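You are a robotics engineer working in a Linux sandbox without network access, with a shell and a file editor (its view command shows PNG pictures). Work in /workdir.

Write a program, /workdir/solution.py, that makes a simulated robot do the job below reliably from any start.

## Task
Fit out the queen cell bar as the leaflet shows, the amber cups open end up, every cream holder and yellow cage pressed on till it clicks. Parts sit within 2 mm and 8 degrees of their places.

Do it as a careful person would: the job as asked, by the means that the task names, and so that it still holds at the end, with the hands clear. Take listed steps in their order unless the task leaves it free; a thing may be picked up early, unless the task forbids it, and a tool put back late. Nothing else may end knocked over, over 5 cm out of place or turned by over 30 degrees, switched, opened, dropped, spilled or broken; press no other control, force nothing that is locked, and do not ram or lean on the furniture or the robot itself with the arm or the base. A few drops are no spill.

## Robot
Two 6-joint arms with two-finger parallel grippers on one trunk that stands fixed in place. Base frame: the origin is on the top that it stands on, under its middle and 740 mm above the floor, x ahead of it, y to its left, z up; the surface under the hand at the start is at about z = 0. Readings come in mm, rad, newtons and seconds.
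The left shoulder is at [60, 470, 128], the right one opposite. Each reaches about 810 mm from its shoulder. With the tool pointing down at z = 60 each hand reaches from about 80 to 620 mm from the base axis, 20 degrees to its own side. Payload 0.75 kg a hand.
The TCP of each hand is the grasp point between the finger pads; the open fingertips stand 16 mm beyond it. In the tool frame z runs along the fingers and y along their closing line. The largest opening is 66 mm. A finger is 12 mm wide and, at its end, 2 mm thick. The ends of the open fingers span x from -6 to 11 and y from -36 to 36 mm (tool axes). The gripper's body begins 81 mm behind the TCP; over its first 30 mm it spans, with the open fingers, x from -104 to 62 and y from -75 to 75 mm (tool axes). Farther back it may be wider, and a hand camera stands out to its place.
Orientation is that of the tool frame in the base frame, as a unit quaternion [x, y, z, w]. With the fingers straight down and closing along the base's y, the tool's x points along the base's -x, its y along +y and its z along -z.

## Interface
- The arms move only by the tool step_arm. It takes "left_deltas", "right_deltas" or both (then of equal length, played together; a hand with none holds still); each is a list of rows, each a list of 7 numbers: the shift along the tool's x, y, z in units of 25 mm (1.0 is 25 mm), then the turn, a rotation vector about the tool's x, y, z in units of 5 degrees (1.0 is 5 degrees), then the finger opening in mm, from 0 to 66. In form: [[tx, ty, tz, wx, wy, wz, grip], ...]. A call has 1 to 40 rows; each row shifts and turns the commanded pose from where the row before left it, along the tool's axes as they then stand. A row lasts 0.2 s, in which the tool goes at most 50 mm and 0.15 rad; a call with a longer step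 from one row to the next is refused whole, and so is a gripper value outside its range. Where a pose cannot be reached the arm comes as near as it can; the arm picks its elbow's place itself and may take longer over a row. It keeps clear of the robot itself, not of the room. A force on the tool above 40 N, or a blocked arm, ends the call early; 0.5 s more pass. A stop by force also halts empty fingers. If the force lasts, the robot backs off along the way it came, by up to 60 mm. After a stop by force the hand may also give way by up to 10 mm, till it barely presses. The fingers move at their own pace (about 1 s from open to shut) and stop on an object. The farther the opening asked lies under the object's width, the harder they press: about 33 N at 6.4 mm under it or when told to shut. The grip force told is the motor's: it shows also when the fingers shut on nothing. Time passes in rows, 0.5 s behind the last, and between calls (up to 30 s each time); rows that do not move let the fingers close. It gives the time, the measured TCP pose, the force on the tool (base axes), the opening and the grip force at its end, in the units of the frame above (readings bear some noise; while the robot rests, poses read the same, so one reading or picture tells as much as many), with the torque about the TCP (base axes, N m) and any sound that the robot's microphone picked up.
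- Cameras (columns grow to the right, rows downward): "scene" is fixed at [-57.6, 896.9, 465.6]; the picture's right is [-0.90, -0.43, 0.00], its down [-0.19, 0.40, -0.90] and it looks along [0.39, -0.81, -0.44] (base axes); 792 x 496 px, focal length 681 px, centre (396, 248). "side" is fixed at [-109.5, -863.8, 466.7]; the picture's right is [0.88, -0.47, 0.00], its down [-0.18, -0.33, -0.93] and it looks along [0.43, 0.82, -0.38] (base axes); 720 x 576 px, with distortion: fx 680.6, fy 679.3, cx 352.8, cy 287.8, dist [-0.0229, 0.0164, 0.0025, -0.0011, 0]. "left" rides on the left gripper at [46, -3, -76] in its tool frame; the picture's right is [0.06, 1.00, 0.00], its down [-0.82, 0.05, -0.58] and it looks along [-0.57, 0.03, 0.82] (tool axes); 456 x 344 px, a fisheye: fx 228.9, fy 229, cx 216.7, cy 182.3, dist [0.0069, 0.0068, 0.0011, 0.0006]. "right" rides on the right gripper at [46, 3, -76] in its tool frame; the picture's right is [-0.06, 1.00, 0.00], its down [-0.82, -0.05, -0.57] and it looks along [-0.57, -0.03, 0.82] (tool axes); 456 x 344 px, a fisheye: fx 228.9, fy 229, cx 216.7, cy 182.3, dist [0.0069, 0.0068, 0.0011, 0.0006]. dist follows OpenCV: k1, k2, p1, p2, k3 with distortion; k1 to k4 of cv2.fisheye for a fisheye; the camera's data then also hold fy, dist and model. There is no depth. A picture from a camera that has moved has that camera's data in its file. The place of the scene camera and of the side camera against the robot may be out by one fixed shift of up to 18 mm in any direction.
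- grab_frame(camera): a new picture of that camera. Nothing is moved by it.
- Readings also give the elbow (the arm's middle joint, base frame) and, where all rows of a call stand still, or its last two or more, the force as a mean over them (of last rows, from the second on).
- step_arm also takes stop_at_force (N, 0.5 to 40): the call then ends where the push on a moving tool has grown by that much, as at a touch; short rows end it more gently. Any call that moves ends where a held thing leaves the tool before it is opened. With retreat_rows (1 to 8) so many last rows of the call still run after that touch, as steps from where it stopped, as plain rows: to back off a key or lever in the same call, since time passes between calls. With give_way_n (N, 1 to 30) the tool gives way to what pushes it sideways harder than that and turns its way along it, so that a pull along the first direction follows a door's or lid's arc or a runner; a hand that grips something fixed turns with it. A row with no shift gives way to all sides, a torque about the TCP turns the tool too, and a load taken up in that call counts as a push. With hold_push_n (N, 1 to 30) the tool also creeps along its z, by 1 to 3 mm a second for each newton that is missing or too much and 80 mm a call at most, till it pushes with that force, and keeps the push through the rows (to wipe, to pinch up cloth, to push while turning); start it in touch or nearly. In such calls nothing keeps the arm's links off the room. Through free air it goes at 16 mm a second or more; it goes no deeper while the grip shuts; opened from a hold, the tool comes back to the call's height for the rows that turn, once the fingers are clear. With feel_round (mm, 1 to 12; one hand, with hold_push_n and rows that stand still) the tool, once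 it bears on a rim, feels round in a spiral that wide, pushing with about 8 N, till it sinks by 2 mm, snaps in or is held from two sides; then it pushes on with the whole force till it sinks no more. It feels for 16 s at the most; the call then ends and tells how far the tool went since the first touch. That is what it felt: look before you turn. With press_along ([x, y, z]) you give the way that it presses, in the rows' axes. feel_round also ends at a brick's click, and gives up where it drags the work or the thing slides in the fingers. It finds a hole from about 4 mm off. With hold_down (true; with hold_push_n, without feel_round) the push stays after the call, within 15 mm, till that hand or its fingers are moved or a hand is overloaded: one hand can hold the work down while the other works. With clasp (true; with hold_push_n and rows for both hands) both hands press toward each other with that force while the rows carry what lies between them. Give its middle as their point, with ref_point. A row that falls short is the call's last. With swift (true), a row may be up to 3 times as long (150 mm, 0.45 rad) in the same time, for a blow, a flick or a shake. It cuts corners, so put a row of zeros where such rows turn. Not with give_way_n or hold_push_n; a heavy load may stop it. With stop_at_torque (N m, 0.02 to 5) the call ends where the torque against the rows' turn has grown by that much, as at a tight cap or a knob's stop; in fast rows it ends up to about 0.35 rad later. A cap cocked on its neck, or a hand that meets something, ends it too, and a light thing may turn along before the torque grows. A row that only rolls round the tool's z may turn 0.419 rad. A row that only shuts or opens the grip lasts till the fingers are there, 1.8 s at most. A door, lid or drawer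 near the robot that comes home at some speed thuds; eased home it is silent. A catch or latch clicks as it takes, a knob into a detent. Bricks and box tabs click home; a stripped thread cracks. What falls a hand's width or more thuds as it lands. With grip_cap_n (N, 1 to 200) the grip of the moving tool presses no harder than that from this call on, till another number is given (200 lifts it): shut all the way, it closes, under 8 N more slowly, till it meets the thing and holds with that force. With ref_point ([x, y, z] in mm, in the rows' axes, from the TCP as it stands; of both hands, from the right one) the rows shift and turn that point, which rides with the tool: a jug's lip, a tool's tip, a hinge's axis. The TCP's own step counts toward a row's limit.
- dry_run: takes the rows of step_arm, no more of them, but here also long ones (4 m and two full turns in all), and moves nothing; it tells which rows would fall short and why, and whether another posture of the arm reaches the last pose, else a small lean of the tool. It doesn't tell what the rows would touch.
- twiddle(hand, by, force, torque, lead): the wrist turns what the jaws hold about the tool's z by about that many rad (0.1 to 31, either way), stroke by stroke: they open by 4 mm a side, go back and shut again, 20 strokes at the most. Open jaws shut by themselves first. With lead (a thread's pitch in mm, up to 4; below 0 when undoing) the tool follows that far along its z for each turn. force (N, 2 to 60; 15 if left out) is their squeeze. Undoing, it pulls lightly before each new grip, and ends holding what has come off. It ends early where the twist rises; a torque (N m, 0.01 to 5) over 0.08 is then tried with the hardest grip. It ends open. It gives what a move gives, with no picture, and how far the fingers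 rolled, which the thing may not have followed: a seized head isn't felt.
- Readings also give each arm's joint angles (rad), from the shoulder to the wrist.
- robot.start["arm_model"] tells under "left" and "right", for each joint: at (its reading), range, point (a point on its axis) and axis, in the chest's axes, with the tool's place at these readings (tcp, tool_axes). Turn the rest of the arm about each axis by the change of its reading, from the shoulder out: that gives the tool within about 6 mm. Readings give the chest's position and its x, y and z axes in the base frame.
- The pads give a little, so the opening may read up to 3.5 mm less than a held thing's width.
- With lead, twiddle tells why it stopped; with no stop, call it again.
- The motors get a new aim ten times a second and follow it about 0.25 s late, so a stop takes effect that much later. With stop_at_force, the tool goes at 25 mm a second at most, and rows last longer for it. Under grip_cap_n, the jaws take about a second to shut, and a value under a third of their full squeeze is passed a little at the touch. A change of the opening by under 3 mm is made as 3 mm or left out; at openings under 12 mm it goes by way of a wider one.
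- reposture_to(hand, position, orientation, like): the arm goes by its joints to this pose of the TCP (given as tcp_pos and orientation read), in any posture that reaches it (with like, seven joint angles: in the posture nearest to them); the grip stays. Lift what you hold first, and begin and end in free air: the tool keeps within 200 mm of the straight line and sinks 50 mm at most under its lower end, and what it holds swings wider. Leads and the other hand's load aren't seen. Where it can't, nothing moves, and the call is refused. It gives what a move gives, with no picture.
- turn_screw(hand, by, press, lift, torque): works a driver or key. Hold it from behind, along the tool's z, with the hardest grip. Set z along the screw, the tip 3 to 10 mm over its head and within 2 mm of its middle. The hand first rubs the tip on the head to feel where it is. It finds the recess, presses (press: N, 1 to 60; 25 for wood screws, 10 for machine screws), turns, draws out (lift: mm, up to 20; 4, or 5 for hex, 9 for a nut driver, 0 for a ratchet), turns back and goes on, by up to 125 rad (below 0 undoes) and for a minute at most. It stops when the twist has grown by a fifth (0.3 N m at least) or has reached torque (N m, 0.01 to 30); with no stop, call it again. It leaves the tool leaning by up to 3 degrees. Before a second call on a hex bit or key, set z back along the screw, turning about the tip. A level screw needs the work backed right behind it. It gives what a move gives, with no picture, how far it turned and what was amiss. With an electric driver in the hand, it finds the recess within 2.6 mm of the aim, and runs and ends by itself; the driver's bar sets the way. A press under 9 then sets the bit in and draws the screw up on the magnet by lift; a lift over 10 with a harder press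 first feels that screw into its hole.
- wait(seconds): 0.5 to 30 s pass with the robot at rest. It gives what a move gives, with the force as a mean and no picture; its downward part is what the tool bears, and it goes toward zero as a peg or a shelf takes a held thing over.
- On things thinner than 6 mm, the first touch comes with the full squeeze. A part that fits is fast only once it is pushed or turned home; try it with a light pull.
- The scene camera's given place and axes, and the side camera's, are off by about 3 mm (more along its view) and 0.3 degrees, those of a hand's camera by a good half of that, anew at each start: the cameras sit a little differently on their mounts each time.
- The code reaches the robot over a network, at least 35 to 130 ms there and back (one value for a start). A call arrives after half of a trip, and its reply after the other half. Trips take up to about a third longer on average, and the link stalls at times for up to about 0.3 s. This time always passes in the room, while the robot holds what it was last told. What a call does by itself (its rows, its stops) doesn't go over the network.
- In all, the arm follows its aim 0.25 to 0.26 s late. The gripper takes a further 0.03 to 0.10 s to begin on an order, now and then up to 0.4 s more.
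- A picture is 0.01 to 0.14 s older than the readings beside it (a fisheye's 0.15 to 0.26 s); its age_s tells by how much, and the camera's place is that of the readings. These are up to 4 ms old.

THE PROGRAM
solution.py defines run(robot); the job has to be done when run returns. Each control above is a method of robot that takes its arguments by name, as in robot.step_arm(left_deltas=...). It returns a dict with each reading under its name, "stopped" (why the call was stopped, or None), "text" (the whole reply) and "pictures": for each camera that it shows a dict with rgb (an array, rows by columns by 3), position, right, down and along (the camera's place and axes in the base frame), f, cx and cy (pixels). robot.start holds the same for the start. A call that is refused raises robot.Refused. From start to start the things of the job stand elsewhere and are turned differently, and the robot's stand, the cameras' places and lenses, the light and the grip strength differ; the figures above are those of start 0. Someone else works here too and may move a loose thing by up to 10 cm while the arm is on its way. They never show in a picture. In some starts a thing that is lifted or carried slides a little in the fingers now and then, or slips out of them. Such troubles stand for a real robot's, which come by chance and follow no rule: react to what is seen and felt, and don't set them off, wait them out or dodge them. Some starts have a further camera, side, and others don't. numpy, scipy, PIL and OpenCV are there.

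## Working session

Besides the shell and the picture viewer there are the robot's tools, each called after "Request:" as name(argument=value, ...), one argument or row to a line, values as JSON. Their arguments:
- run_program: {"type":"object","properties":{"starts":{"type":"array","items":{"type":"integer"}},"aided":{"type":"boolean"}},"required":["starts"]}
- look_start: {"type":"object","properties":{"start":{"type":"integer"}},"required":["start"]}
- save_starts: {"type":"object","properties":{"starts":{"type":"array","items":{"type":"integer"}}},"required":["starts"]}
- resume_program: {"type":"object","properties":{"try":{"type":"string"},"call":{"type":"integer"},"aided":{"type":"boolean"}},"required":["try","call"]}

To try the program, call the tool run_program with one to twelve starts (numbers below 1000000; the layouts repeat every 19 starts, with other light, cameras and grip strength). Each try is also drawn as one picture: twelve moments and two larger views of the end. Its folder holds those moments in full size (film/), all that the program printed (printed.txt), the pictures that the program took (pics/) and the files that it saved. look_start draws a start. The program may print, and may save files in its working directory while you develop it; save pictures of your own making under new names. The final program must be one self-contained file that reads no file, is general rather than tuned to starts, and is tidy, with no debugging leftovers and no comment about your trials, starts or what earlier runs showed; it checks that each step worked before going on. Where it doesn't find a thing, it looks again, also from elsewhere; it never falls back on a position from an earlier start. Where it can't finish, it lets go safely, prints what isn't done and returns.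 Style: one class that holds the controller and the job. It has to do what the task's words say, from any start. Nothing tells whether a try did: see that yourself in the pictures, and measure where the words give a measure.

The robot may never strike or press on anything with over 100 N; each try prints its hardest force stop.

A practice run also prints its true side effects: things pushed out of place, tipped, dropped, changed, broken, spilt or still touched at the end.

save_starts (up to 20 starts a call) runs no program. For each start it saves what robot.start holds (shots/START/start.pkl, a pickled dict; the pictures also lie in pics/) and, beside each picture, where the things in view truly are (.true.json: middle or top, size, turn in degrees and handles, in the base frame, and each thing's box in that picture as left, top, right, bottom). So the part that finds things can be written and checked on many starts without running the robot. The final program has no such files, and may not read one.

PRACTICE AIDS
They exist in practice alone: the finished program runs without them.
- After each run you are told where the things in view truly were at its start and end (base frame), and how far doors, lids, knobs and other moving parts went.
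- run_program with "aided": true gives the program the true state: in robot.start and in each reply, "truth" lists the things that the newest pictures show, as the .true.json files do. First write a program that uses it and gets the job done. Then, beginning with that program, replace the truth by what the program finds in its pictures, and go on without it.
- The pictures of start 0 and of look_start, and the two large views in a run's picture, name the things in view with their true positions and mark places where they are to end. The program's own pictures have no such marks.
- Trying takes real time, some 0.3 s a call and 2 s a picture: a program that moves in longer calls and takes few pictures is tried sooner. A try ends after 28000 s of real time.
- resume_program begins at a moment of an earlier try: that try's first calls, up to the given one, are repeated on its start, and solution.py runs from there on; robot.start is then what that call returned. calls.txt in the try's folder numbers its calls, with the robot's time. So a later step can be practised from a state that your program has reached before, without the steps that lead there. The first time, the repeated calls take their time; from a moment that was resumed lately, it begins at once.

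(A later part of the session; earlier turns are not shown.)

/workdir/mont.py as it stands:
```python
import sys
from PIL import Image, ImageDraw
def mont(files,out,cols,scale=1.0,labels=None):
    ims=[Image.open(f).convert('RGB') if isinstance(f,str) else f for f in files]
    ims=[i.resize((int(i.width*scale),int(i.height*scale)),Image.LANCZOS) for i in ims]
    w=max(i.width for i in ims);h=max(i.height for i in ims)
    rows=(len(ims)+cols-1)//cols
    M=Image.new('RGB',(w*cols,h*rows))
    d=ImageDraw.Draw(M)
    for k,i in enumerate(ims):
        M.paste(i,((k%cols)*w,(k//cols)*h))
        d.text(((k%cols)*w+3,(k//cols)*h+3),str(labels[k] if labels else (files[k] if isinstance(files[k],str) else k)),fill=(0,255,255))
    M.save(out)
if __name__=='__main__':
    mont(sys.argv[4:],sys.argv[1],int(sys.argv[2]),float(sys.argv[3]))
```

View /workdir/v/z.png

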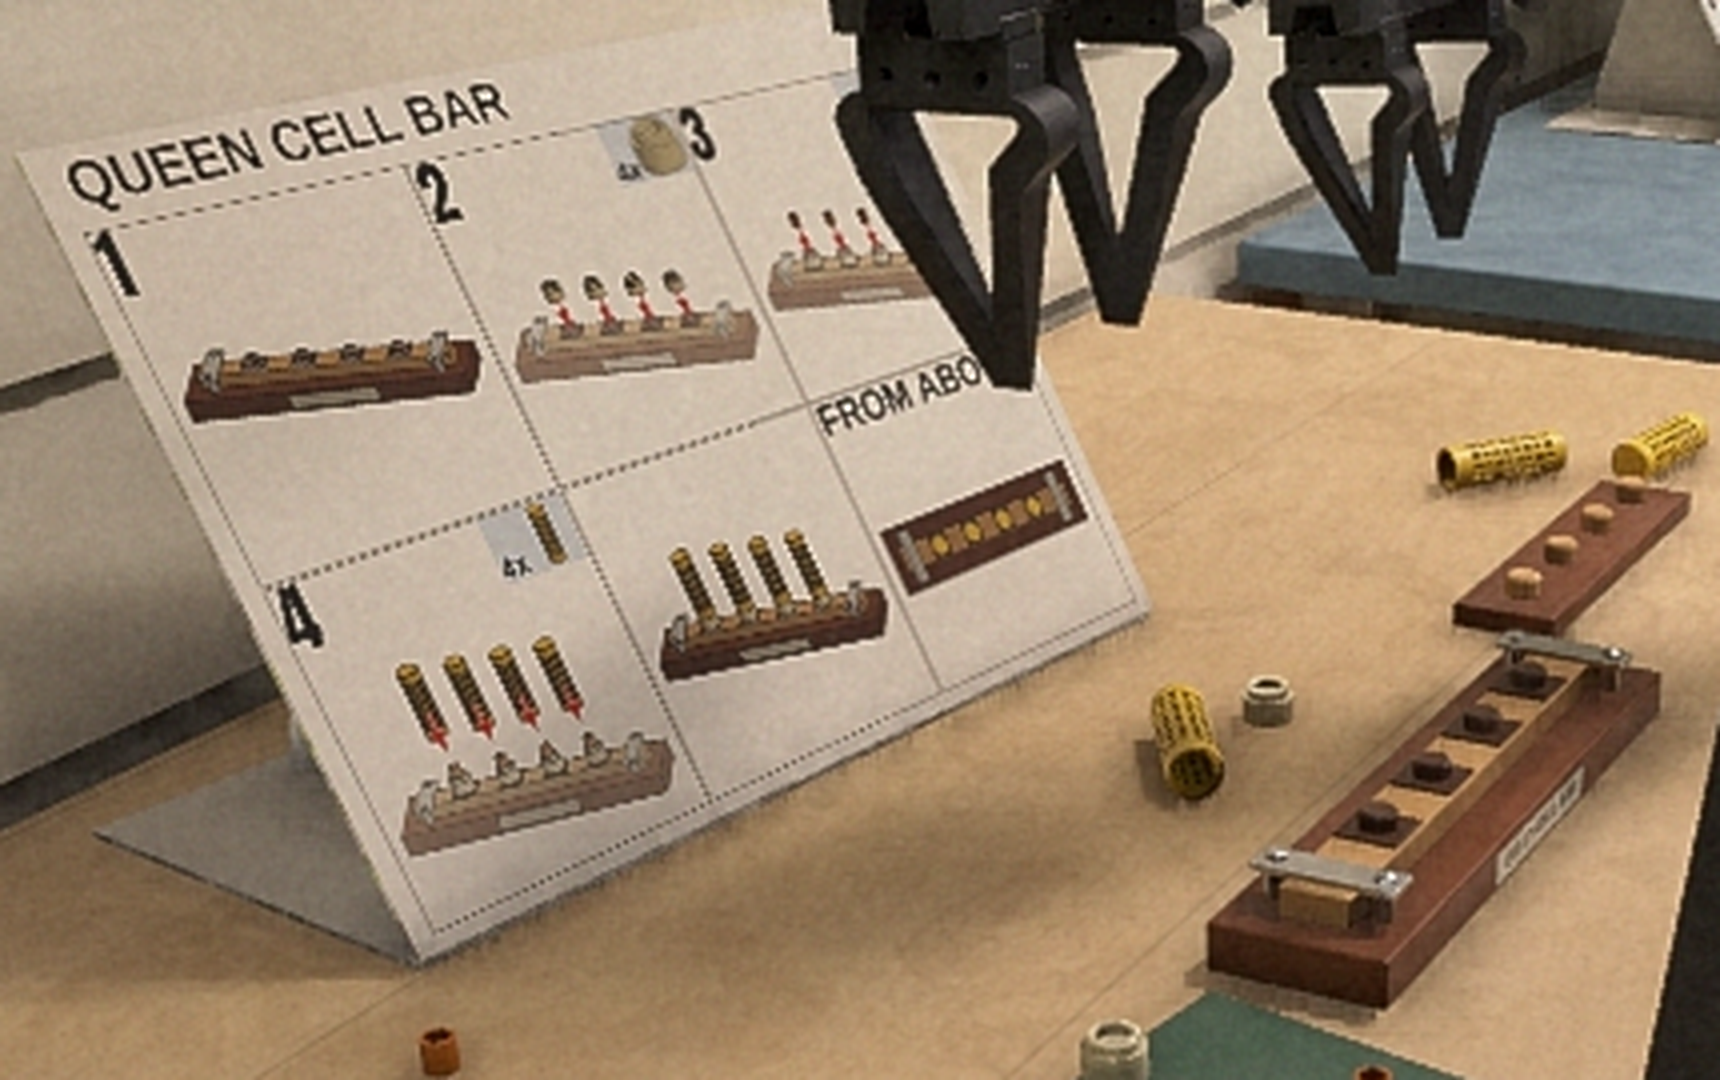

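View /workdir/v/a.png

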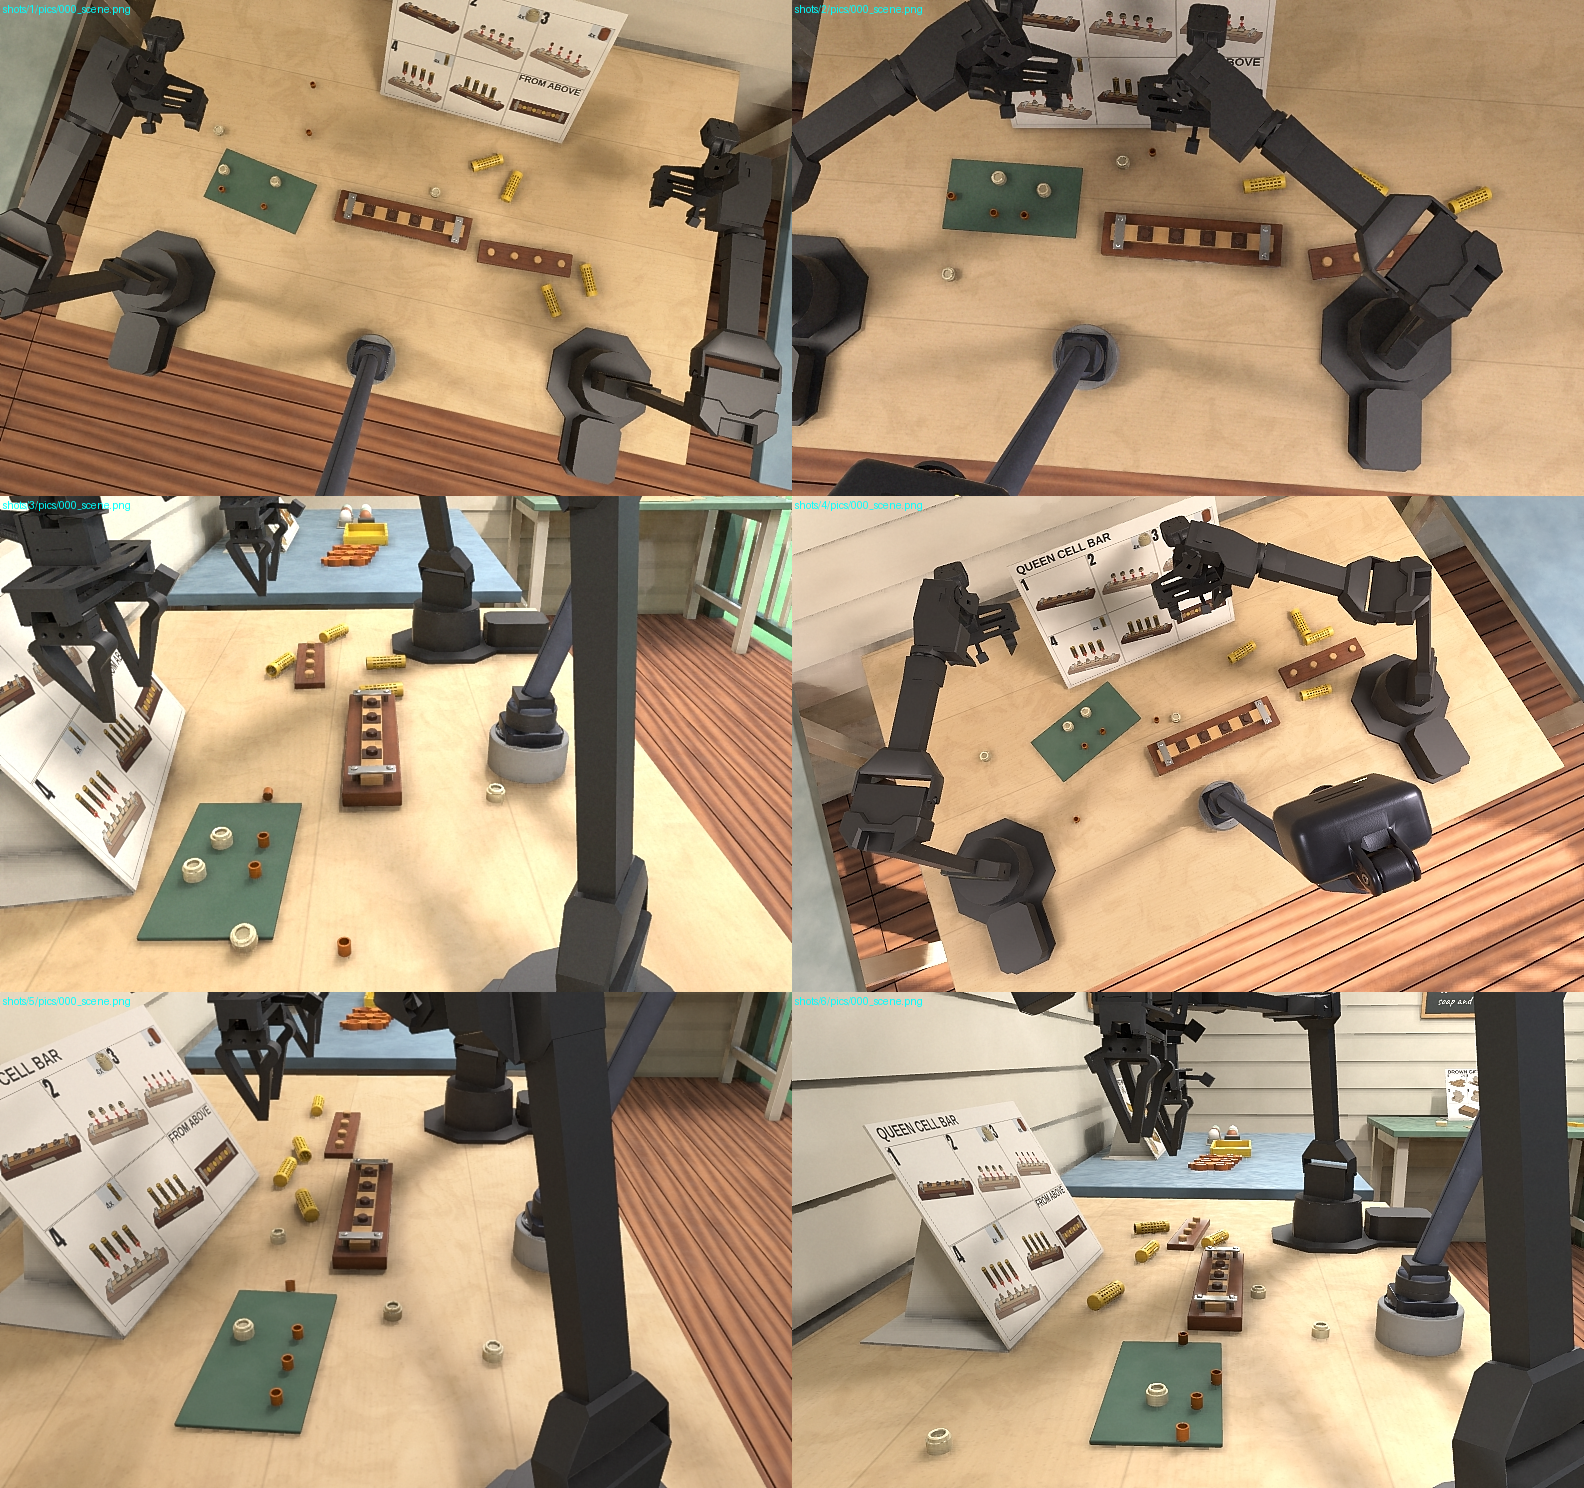

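View /workdir/v/b.png

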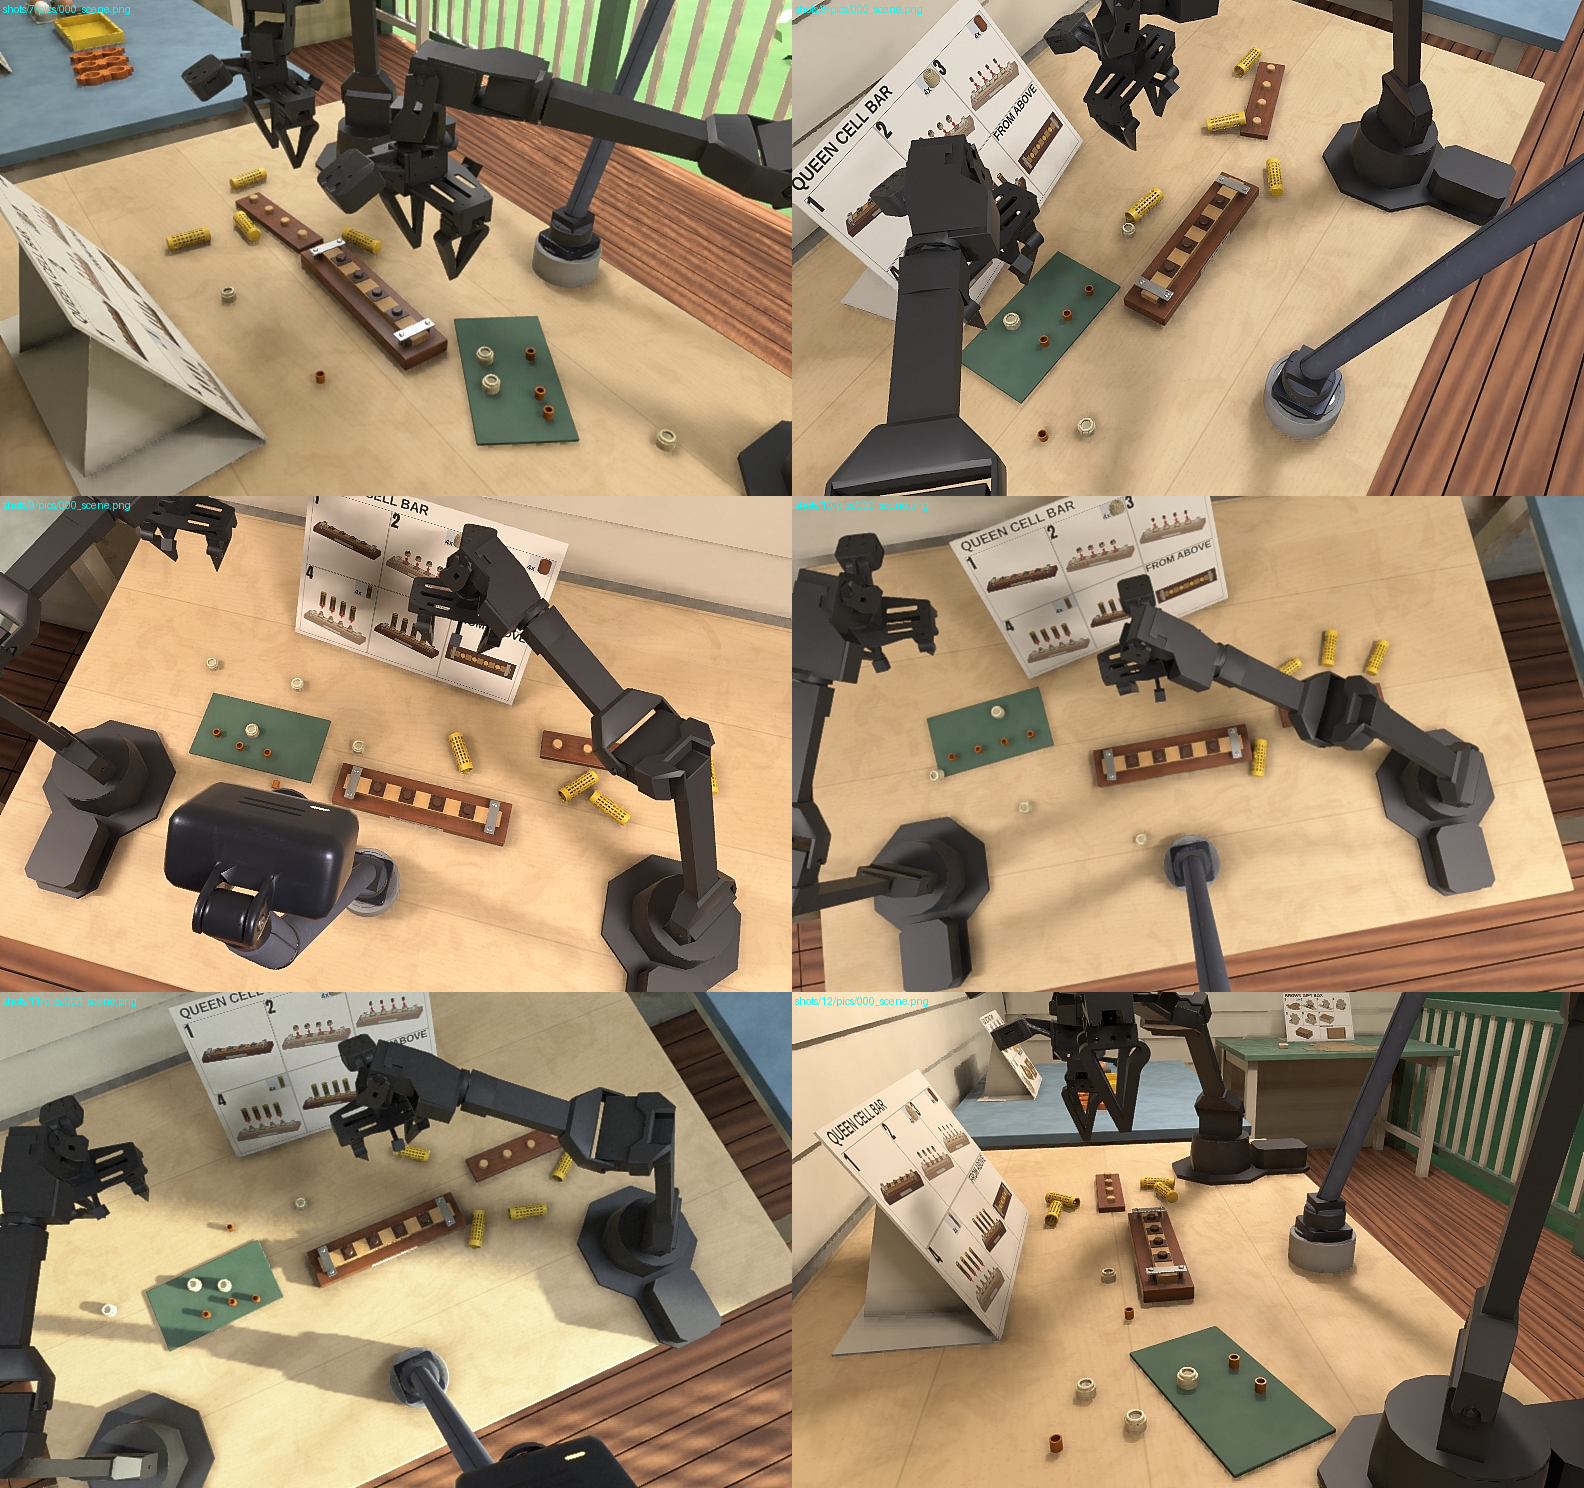

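View /workdir/v/c.png

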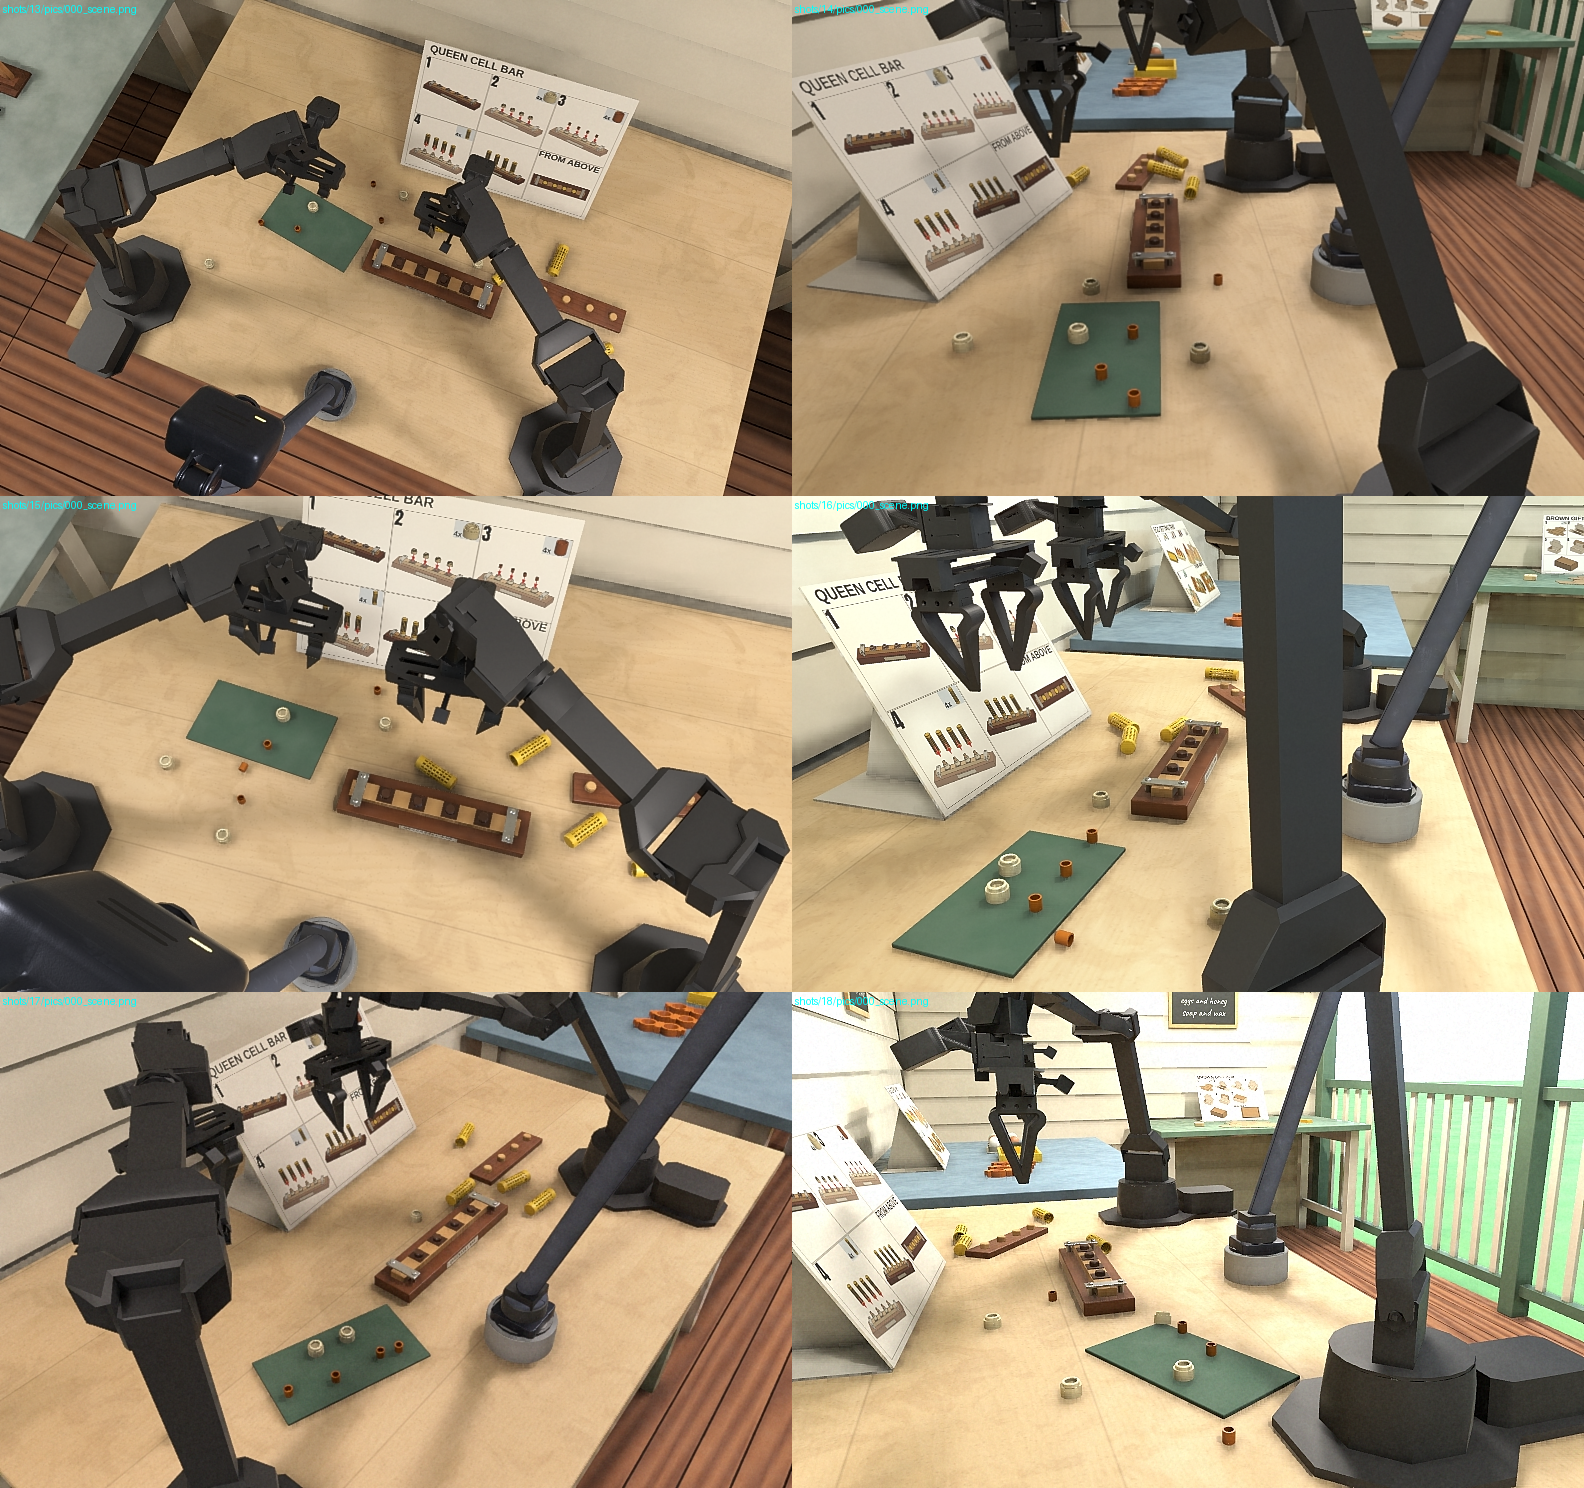

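```bash
cd /workdir && python3 -c "
import json,glob,pickle
for s in range(19):
    T={}
    th=None
    for f in glob.glob(f'shots/{s}/pics/*.true.json'):
        j=json.load(open(f))
        if th is None or len(j['things'])>len(th): th=j['things']
    st=pickle.load(open(f'shots/{s}/start.pkl','rb'))
    print('==',s,list(st['pictures']),st['left_tcp_pos'],st['right_tcp_pos'],st['chest position'],st['arm_model']['left']['point'][0],st['arm_model']['right']['point'][0],st['pictures']['left']['f'],st['pictures']['right']['f'])
    by={}
    for t in th: by.setdefault(t['name'],[]).append(t)
    for n,l in by.items():
        print('  ',n[:12],' '.join('(%d,%d,%d y%d%s)'%(*t['centre'],t['yaw'],(' T%d'%t['tilt']) if t['tilt'] else '') for t in l))
"
```

```text
== 0 ['scene', 'right', 'left', 'side'] [296.7, 295.4, 280.0] [349.4, -41.1, 221.7] [0.1, 0.1, 127.9] [60.0, 470.0, -48.0] [60.0, -470.0, -48.0] 228.9 228.9
   amber cell c (529,314,7 y-157) (280,326,12 y-144) (267,255,12 y-161) (240,212,12 y-100)
   cream cup ho (359,495,8 y-147) (275,463,8 y-74) (325,227,13 y38) (414,-68,8 y120)
   yellow rolle (276,-359,12 y105 T90) (422,-8,12 y-56 T90) (443,-408,12 y53 T90) (374,-464,12 y-100 T90)
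   green parts  (283,281,3 y-100)
   leaflet (641,43,133 y-99)
   peg board (360,-300,11 y-90)
== 1 ['scene', 'right', 'left', 'side'] [333.8, 404.5, 268.6] [394.8, -470.2, 202.6] [0.1, -0.0, 127.9] [60.0, 470.0, -48.0] [60.0, -470.0, -48.0] 228.9 228.9
   amber cell c (279,399,12 y-100) (558,266,7 y-80) (262,300,12 y-100) (447,248,7 y115)
   cream cup ho (322,407,13 y140) (408,444,8 y156) (321,290,13 y-100) (376,-55,8 y-54)
   yellow rolle (465,-151,12 y-60 T90) (424,-214,12 y166 T90) (200,-342,12 y32 T90) (260,-412,11 y-67 T90)
   green parts  (296,320,3 y-100)
   peg board (277,-272,11 y-87)
== 2 ['scene', 'right', 'left', 'side'] [341.1, 91.0, 221.7] [314.6, -157.7, 222.9] [0.0, 0.0, 127.8] [60.0, 470.0, -48.0] [60.0, -470.0, -48.0] 228.9 228.9
   amber cell c (243,248,12 y-147) (220,175,12 y-90) (220,125,12 y-90) (344,-74,7 y-117)
   cream cup ho (115,237,8 y7) (280,175,13 y-90) (265,99,13 y-80) (324,-26,8 y-86)
   yellow rolle (316,-432,12 y61 T90) (289,-378,12 y-34 T90) (302,-262,12 y103 T90) (299,-600,12 y117 T90)
   leaflet (482,-38,133 y-86)
   green parts  (250,150,3 y-90)
   peg board (195,-442,11 y-78)
== 3 ['scene', 'right', 'left', 'side'] [398.2, 258.7, 223.0] [334.8, -107.2, 221.9] [0.1, 0.1, 127.9] [60.0, 470.0, -48.0] [60.0, -470.0, -48.0] 228.9 228.9
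   amber cell c (224,326,7 y-167) (315,224,12 y-91) (314,174,12 y-91) (324,72,6 y4 T90)
   cream cup ho (311,315,11 y-113 T20) (375,222,13 y-91) (359,169,13 y-138) (53,80,8 y55)
   yellow rolle (358,-349,12 y-112 T90) (275,-518,12 y56 T90) (176,-352,12 y7 T90) (186,-224,12 y10 T90)
   green parts  (345,198,3 y-91)
   leaflet (549,48,133 y-83)
   peg board (308,-362,11 y-86)
== 4 ['scene', 'right', 'left', 'side'] [404.2, 300.1, 223.6] [339.6, -91.4, 222.0] [-0.1, 0.1, 128.0] [60.0, 470.0, -48.0] [60.0, -470.0, -48.0] 228.9 228.9
   amber cell c (99,291,7 y134) (241,219,12 y-72) (256,171,12 y-72) (235,52,7 y-18)
   cream cup ho (308,426,8 y-118) (298,237,13 y-72) (313,189,13 y-72) (222,10,8 y-112)
   yellow rolle (306,-191,12 y-79 T90) (272,-371,11 y0 T90) (317,-349,12 y89 T90) (150,-301,12 y82 T90)
   leaflet (483,-3,133 y-89)
   green parts  (277,204,3 y-72)
   peg board (210,-350,11 y-90)
== 5 ['scene', 'right', 'left', 'side'] [326.5, 135.1, 261.9] [324.3, -137.4, 242.9] [0.0, 0.1, 127.9] [60.0, 470.0, -48.0] [60.0, -470.0, -48.0] 228.9 228.9
   amber cell c (313,287,12 y-93) (310,238,12 y-93) (307,188,12 y-93) (331,94,8 y81 T25)
   cream cup ho (97,209,8 y116) (205,140,8 y48) (367,184,13 y-93) (366,-26,8 y83)
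   yellow rolle (388,-223,12 y85 T90) (338,-109,12 y109 T90) (374,-536,12 y-87 T90) (375,-317,12 y108 T90)
   green parts  (339,211,3 y-93)
   leaflet (559,-32,133 y-99)
   peg board (310,-400,11 y-90)
== 6 ['scene', 'right', 'left', 'side'] [313.5, 163.5, 278.5] [319.3, -149.3, 222.7] [-0.1, 0.0, 127.9] [60.0, 470.0, -48.0] [60.0, -470.0, -48.0] 228.9 228.9
   amber cell c (266,254,12 y-57) (258,197,12 y7) (241,145,12 y-170) (285,47,12 y-164)
   cream cup ho (482,279,8 y136) (298,187,13 y-87) (117,-3,8 y-104) (193,-138,8 y-162)
   yellow rolle (408,-96,12 y72 T90) (398,-487,12 y-65 T90) (382,-322,12 y80 T90) (269,-409,12 y155 T90)
   green parts  (295,151,3 y-87)
   leaflet (571,-136,133 y-93)
   peg board (320,-468,11 y-95)
== 7 ['scene', 'right', 'left', 'side'] [339.7, 95.3, 222.1] [360.1, -210.3, 223.4] [0.1, -0.0, 128.1] [60.0, 470.0, -48.0] [60.0, -470.0, -48.0] 228.9 228.9
   amber cell c (240,206,12 y-121) (226,178,12 y162) (188,121,12 y-121) (434,-2,7 y149)
   cream cup ho (153,309,8 y30) (265,132,13 y-121) (239,89,13 y-121) (464,-224,8 y-148)
   yellow rolle (298,-524,12 y7 T90) (231,-229,12 y107 T90) (368,-374,11 y-1 T90) (462,-393,12 y175 T90)
   green parts  (227,126,3 y-121)
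   peg board (315,-367,11 y-83)
   leaflet (645,-152,133 y-85)
== 8 ['scene', 'right', 'left', 'side'] [315.3, 160.1, 223.3] [324.8, -135.6, 222.8] [0.2, 0.0, 128.0] [60.0, 470.0, -48.0] [60.0, -470.0, -48.0] 228.9 228.9
   amber cell c (261,212,7 y169) (341,105,12 y-92) (339,55,12 y-92) (337,5,12 y-92)
   cream cup ho (460,238,8 y-27) (401,103,13 y-92) (220,174,8 y-60) (353,-120,8 y175)
   yellow rolle (207,-334,12 y122 T90) (338,-405,18 y-15 T102) (358,-173,12 y-99 T90) (387,-580,12 y89 T90)
   green parts  (370,79,3 y-92)
   leaflet (588,-22,133 y-79)
   peg board (314,-504,11 y-73)
== 9 ['scene', 'right', 'left', 'side'] [366.6, 361.6, 251.3] [346.7, -55.8, 221.5] [0.2, 0.0, 127.9] [60.0, 470.0, -48.0] [60.0, -470.0, -48.0] 228.9 228.9
   amber cell c (184,322,12 y28) (170,275,12 y-90) (170,225,12 y-90) (122,195,6 y91 T90)
   cream cup ho (312,380,8 y160) (204,265,13 y3) (312,218,8 y-58) (223,80,8 y49)
   yellow rolle (255,-93,12 y30 T90) (322,-503,12 y102 T90) (221,-351,12 y155 T90) (246,-296,12 y-133 T90)
   leaflet (488,38,133 y-97)
   green parts  (200,250,3 y-90)
   peg board (314,-323,11 y-87)
== 10 ['scene', 'right', 'left', 'side'] [373.3, 354.7, 289.2] [286.6, 4.8, 220.7] [-0.1, -0.1, 128.1] [60.0, 470.0, -48.0] [60.0, -470.0, -48.0] 228.9 228.9
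   amber cell c (269,405,12 y-83) (275,355,12 y-83) (281,305,12 y-83) (287,256,12 y-83)
   cream cup ho (241,439,11 y-165 T21) (153,284,8 y114) (341,312,13 y-83) (59,83,8 y-132)
   yellow rolle (167,-158,12 y163 T90) (353,-334,12 y161 T90) (319,-420,12 y55 T90) (323,-239,12 y116 T90)
   leaflet (539,64,133 y-77)
   green parts  (308,334,3 y-83)
   peg board (244,-314,11 y-89)
== 11 ['scene', 'right', 'left', 'side'] [411.3, 311.8, 223.4] [339.9, -89.5, 222.1] [-0.1, -0.1, 128.1] [60.0, 470.0, -48.0] [60.0, -470.0, -48.0] 228.9 228.9
   amber cell c (388,207,7 y121) (252,299,12 y-87) (254,249,12 y-87) (243,209,12 y-146)
   cream cup ho (331,458,8 y17) (312,302,13 y-87) (289,253,13 y-95) (379,70,8 y-99)
   yellow rolle (194,-310,12 y-106 T90) (389,-161,12 y-127 T90) (249,-419,12 y126 T90) (200,-210,12 y146 T90)
   green parts  (283,276,3 y-87)
   leaflet (596,-68,133 y-94)
   peg board (310,-350,11 y-90)
== 12 ['scene', 'right', 'left', 'side'] [318.1, 272.6, 304.0] [348.3, -48.0, 220.8] [0.0, -0.1, 128.1] [60.0, 470.0, -48.0] [60.0, -470.0, -48.0] 228.9 228.9
   amber cell c (393,356,7 y-28) (182,309,12 y-69) (199,262,12 y-69) (307,129,7 y130)
   cream cup ho (364,278,8 y-55) (316,337,8 y114) (255,283,13 y-69) (328,18,8 y34)
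   yellow rolle (400,-300,12 y-40 T90) (414,-236,12 y-96 T90) (202,-314,12 y-73 T90) (211,-370,12 y163 T90)
   leaflet (558,-50,133 y-91)
   green parts  (219,296,3 y-69)
   peg board (310,-350,11 y-90)
== 13 ['scene', 'right', 'left', 'side'] [315.6, 159.7, 252.7] [330.3, -121.4, 222.7] [0.0, -0.0, 127.8] [60.0, 470.0, -48.0] [60.0, -470.0, -48.0] 228.9 228.9
   amber cell c (281,286,12 y-20) (296,207,12 y-99) (456,97,7 y-25) (383,48,7 y-96)
   cream cup ho (157,350,8 y99) (355,197,13 y-99) (454,24,8 y40) (369,-179,8 y-152)
   yellow rolle (277,-465,12 y-50 T90) (413,-68,12 y102 T90) (437,-335,12 y176 T90) (371,-243,12 y-32 T90)
   green parts  (322,177,3 y-99)
   leaflet (631,-145,133 y-87)
   peg board (360,-400,11 y-90)
== 14 ['scene', 'right', 'left', 'side'] [345.4, 70.6, 221.6] [261.1, -121.9, 279.8] [0.0, -0.0, 128.0] [60.0, 470.0, -48.0] [60.0, -470.0, -48.0] 228.9 228.9
   amber cell c (265,242,12 y12) (299,198,12 y-179) (271,121,12 y-89) (168,-15,7 y-26)
   cream cup ho (199,157,8 y12) (456,128,8 y-172) (331,122,13 y-89) (329,-1,8 y-149)
   yellow rolle (222,-542,18 y139 T102) (235,-456,18 y-145 T101) (189,-373,12 y-97 T90) (400,-446,12 y-17 T90)
   green parts  (301,147,3 y-89)
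   leaflet (548,-203,133 y-106)
== 15 ['scene', 'right', 'left', 'side'] [328.2, 130.0, 244.0] [270.5, -98.4, 269.1] [0.2, -0.1, 128.0] [60.0, 470.0, -48.0] [60.0, -470.0, -48.0] 228.9 228.9
   amber cell c (197,193,7 y179) (250,209,6 y-98 T90) (294,183,12 y-95) (441,41,7 y147)
   cream cup ho (227,330,8 y-68) (134,198,8 y-137) (354,178,13 y-95) (382,11,8 y-77)
   yellow rolle (316,-89,12 y-112 T90) (246,-439,12 y106 T90) (393,-226,12 y139 T90) (280,-329,12 y-131 T90)
   green parts  (326,205,3 y-95)
   leaflet (582,-10,133 y-89)
   peg board (359,-401,11 y-84)
== 16 ['scene', 'right', 'left', 'side'] [356.1, 218.4, 223.0] [350.3, -35.7, 220.9] [-0.1, -0.0, 127.9] [60.0, 470.0, -48.0] [60.0, -470.0, -48.0] 228.9 228.9
   amber cell c (266,296,6 y-99 T90) (308,261,12 y-96) (304,198,12 y31) (303,127,12 y0)
   cream cup ho (141,227,8 y38) (351,251,13 y48) (362,205,13 y-96) (329,26,8 y120)
   yellow rolle (300,-243,11 y-11 T90) (290,-605,12 y82 T90) (388,-246,12 y-44 T90) (357,-178,12 y-76 T90)
   green parts  (335,233,3 y-96)
   leaflet (574,-104,133 y-94)
== 17 ['scene', 'right', 'left', 'side'] [317.7, 272.5, 250.9] [349.3, -44.8, 224.3] [0.0, -0.1, 128.1] [60.0, 470.0, -48.0] [60.0, -470.0, -48.0] 228.9 228.9
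   amber cell c (184,281,12 y-32) (151,225,12 y-110) (131,155,12 y114) (118,131,12 y-110)
   cream cup ho (253,410,8 y-158) (208,205,13 y-110) (191,158,13 y-110) (285,-132,8 y174)
   yellow rolle (132,-300,12 y85 T90) (370,-413,12 y-73 T90) (202,-326,12 y-104 T90) (262,-237,12 y-89 T90)
   leaflet (548,-164,133 y-85)
   green parts  (171,192,3 y-110)
   peg board (260,-400,11 y-90)
== 18 ['scene', 'right', 'left', 'side'] [361.1, 210.1, 223.1] [333.5, -113.1, 258.8] [0.0, -0.2, 128.0] [60.0, 470.0, -48.0] [60.0, -470.0, -48.0] 228.9 228.9
   amber cell c (210,442,7 y-77) (167,271,12 y-102) (179,197,12 y127) (318,16,7 y-25)
   cream cup ho (330,308,8 y87) (213,315,13 y-63) (193,156,11 y-17 T20) (402,92,8 y-46)
   yellow rolle (449,-396,12 y-2 T90) (443,-304,12 y82 T90) (282,-517,12 y107 T90) (209,-235,12 y103 T90)
   green parts  (198,279,3 y-63)
   leaflet (585,-20,133 y-95)
   peg board (361,-328,11 y-126)
```

Request:
look_start(
  start=16,
)

```text
t: 0.0
left_tcp_pos: [356.1, 218.4, 223.0]
left_orientation: [0.003, 1.0, 0.007, -0.008]
left_ft_force: [0.4, 0.1, 0.7]
left_moment: [0.02, 0.03, 0.01]
left_opening: 65.9
left_grasp_force: 0.0
left_joint angles: [0.705, 0.112, 0.0, 1.447, 0.0, 1.604, 0.698]
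left_elbow: [130.9, 410.0, 419.0]
right_tcp_pos: [350.3, -35.7, 220.9]
right_orientation: [-0.003, 1.0, -0.009, -0.007]
right_ft_force: [0.7, -0.5, 0.5]
right_moment: [-0.04, 0.03, 0.0]
right_opening: 65.9
right_grasp_force: 0.0
right_joint angles: [0.981, 0.766, 0.0, 0.401, 0.002, 1.998, 0.974]
right_elbow: [199.9, -260.9, 303.0]
chest position: [-0.1, -0.0, 127.9]
chest axes: [[1.0, -0.0002, 0.0], [0.0002, 1.0, 0.0], [0.0, 0.0, 1.0]]
pictures: runs/002_start16/pics/000_scene.png, runs/002_start16/pics/000_right.png, runs/002_start16/pics/000_left.png, runs/002_start16/pics/000_side.png
```

View /workdir/runs/002_start16/pics/000_scene.png

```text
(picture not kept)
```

```bash
cd /workdir && python3 mont.py v/a.png 3 1.25 shots/{3,5,9}/pics/000_left.png shots/{3,5,9}/pics/000_right.png shots/{10,15,18}/pics/000_left.png; ls runs runs/*
```

```text
runs:
002_start16

runs/002_start16:
pics
```

View /workdir/v/a.png

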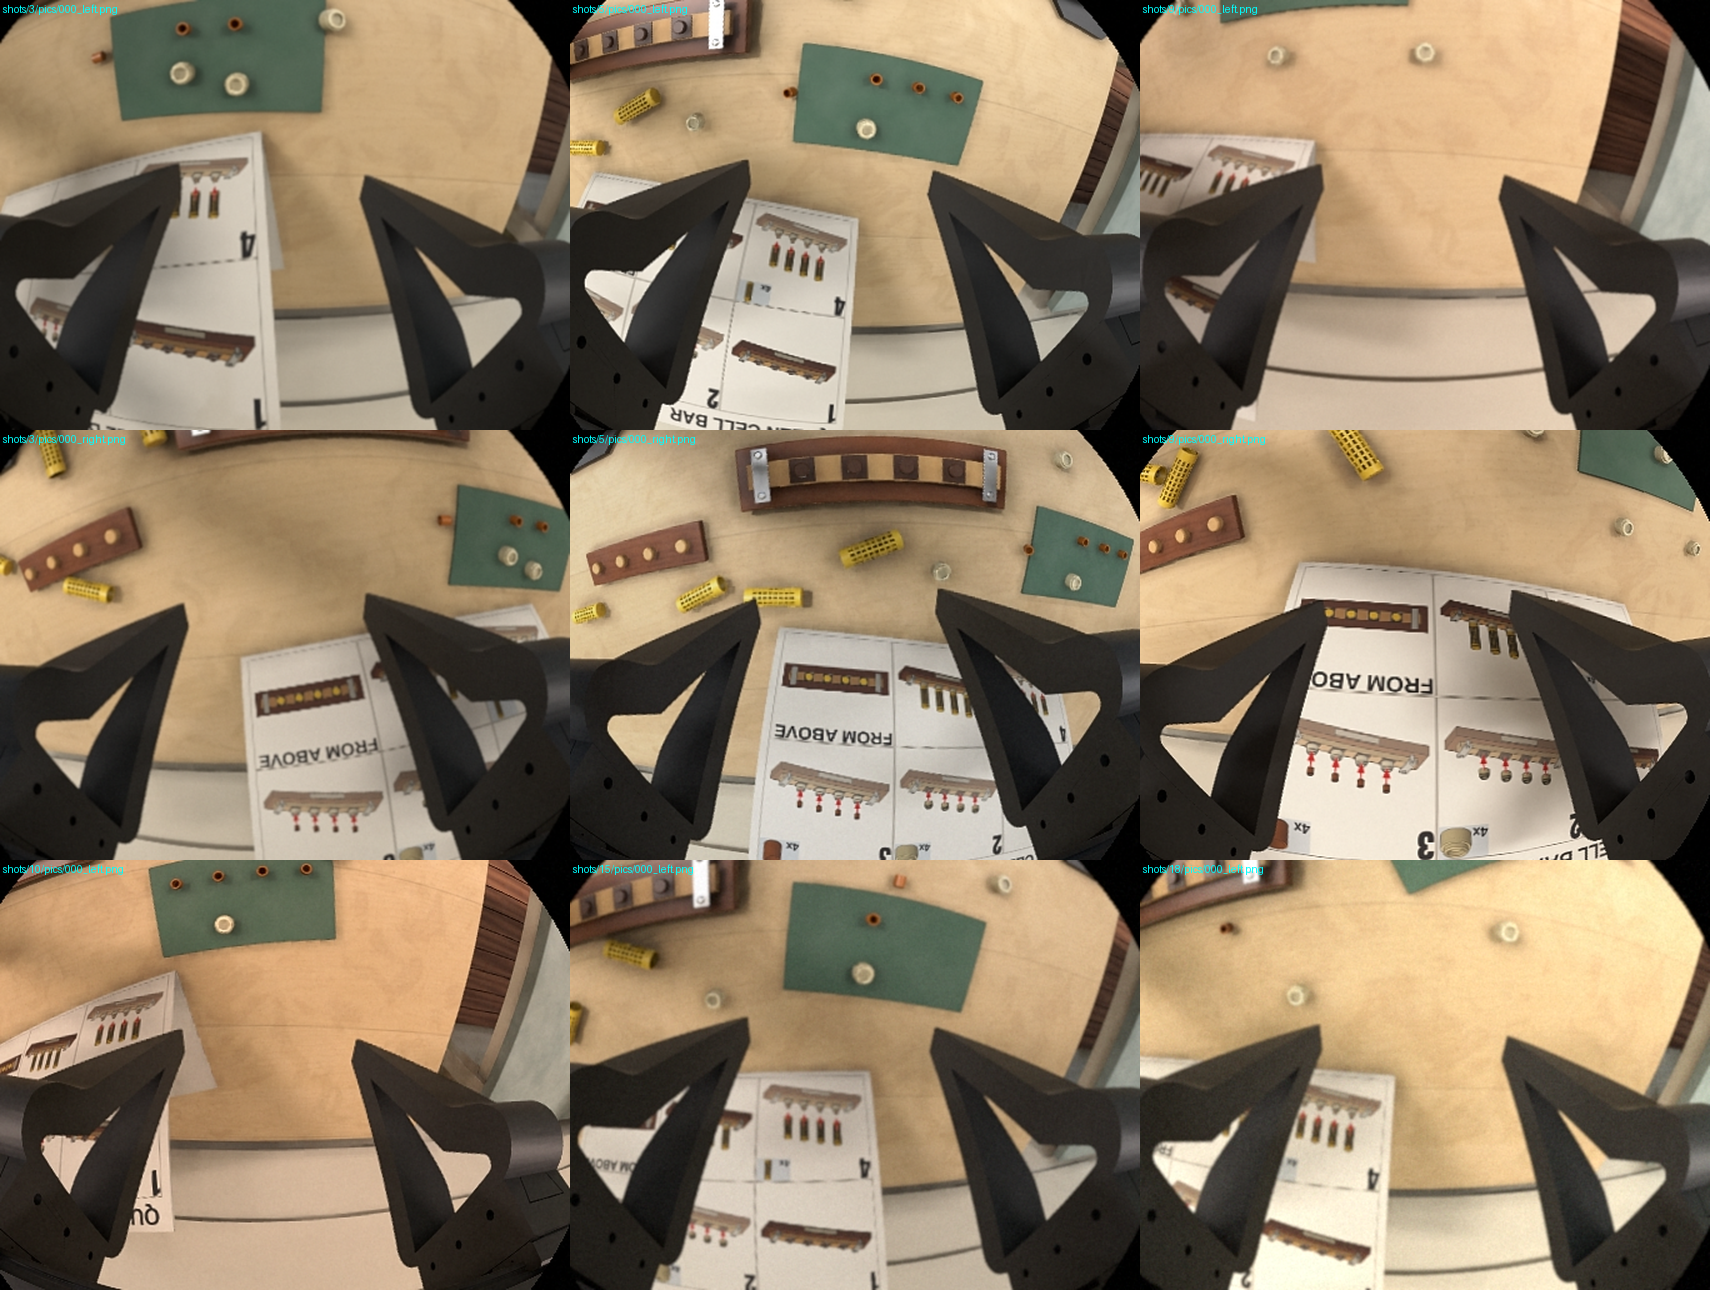

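```bash
cd /workdir && cat > lib0.py <<'E'
import numpy as np, pickle, time, os
from scipy.spatial.transform import Rotation as Rot
DOWN=np.diag([-1.,1,-1])
def rz(d): return Rot.from_euler('z',d,degrees=True).as_matrix()
def ry(d): return Rot.from_euler('y',d,degrees=True).as_matrix()
def rx(d): return Rot.from_euler('x',d,degrees=True).as_matrix()
class B:
    def __init__(s,robot):
        s.r=robot; s.last=robot.start; s.log=[]
        s.cmd={h:s.pose(h) for h in('left','right')}
        s.grip={h:s.last[h+'_opening'] for h in('left','right')}
        s.grip={h:min(66,max(0,g)) for h,g in s.grip.items()}
        s.rec('start',robot.start,True)
    def pose(s,h):
        return np.array(s.last[h+'_tcp_pos'],float),Rot.from_quat(s.last[h+'_orientation']).as_matrix()
    def rec(s,tag,rep,pics=False):
        d={k:v for k,v in rep.items() if k!='pictures'}
        d['tag']=tag; d['cmd']={h:(p.copy(),R.copy()) for h,(p,R) in s.cmd.items()}
        if pics: d['pictures']={c:dict(p) for c,p in rep['pictures'].items()}
        s.log.append(d)
    def save(s): pickle.dump(s.log,open('log.pkl','wb'))
    def move(s,h,p,R,grip=None,step=25,rot=6,still=0,tag='move',**kw):
        p0,R0=s.cmd[h]; p=np.array(p,float)
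        if grip is not None: s.grip[h]=grip
        rv=Rot.from_matrix(R0.T@R).as_rotvec()
        n=int(max(1,np.ceil(np.linalg.norm(p-p0)/step),np.ceil(np.degrees(np.linalg.norm(rv))/rot)))
        rows=[];Rc=R0
        for i in range(n):
            rows.append(list(Rc.T@(p-p0)/n/25)+list(np.degrees(rv)/n/5)+[s.grip[h]])
            Rc=Rc@Rot.from_rotvec(rv/n).as_matrix()
        rows+=[[0]*6+[s.grip[h]]]*still
        rows=[[float(x) for x in r] for r in rows]
        t=time.time()
        for i in range(0,len(rows),40):
            s.last=s.r.step_arm(**{h+'_deltas':rows[i:i+40]},**kw)
            if s.last['stopped']: break
        s.cmd[h]=(p,R)
        s.rec(tag,s.last)
        pm,Rm=s.pose(h)
        print(tag,h,'t',s.last['t'],'cmd',p.round(1),'err',(pm-p).round(1),np.degrees(Rot.from_matrix(Rm@R.T).as_rotvec()).round(1),'F',s.last[h+'_ft_force'],'op',s.last[h+'_opening'],s.last['stopped'],'real %.1f'%(time.time()-t))
        return s.last
    def pic(s,c,tag='pic'):
        t=time.time()
        r=s.r.grab_frame(camera=c); 
        s.rec(tag,{**{k:v for k,v in s.last.items() if k!='pictures'},**r},True)
        return r
E
cat > e1.py <<'E'
def run(robot):
    b=B(robot)
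    print(os.getcwd(), [x for x in dir(robot) if not x.startswith('_')])
    try:
        r=b.move('right',[300,-330,230],DOWN)
        print(r['text']); print(list(r.keys()), list(r['pictures'].keys()))
        r=b.pic('right'); print(r['text']); print(list(r.keys()))
        r=b.move('left',[260,150,200],DOWN); b.pic('left')
        r=b.move('left',[260,150,200],DOWN)
        r=b.move('left',[260,150,200],DOWN)
        b.move('left',[240,30,150],DOWN); b.pic('left')
        b.move('left',[240,30,100],DOWN); b.pic('left')
        b.move('left',[240,30,75],DOWN); b.pic('left')
        for d in ([1,0,0],[1,0,0],[1,0,0],[1,0,0],[-1,0,0],[-1,0,0],[-1,0,0],[-1,0,0],[0,1,0],[0,1,0],[0,1,0],[0,1,0],[0,-1,0],[0,-1,0],[0,-1,0],[0,-1,0],[0,0,1],[0,0,1],[0,0,1],[0,0,1],[0,0,-1],[0,0,-1],[0,0,-1],[0,0,-1]):
            b.move('left',b.cmd['left'][0]+2*np.array(d),DOWN)
        b.move('left',[240,30,110],DOWN@ry(25)); b.pic('left')
        b.move('left',[240,30,110],DOWN@ry(-25)); b.pic('left')
        b.move('left',[325,227,80],DOWN); b.pic('left')
        b.move('left',[325,227,55],DOWN); b.pic('left')
        b.move('left',[267,255,55],DOWN); b.pic('left')
        b.move('left',[267,255,100],DOWN,grip=0,still=3); b.pic('left')
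        b.move('left',[267,255,100],DOWN,grip=25,still=3); b.pic('left')
        b.move('right',[276,-359,80],DOWN); b.pic('right')
        b.move('right',[360,-300,80],DOWN); b.pic('right')
        b.move('right',[374,-464,70],DOWN); b.pic('right')
        b.pic('scene');b.pic('side')
        print(robot.dry_run(left_deltas=[[0,0,20,0,0,0,25]]))
        print(robot.wait(seconds=1)['text'])
    finally: b.save()
E
cat lib0.py e1.py > solution.py
```

```text
(no output)
```

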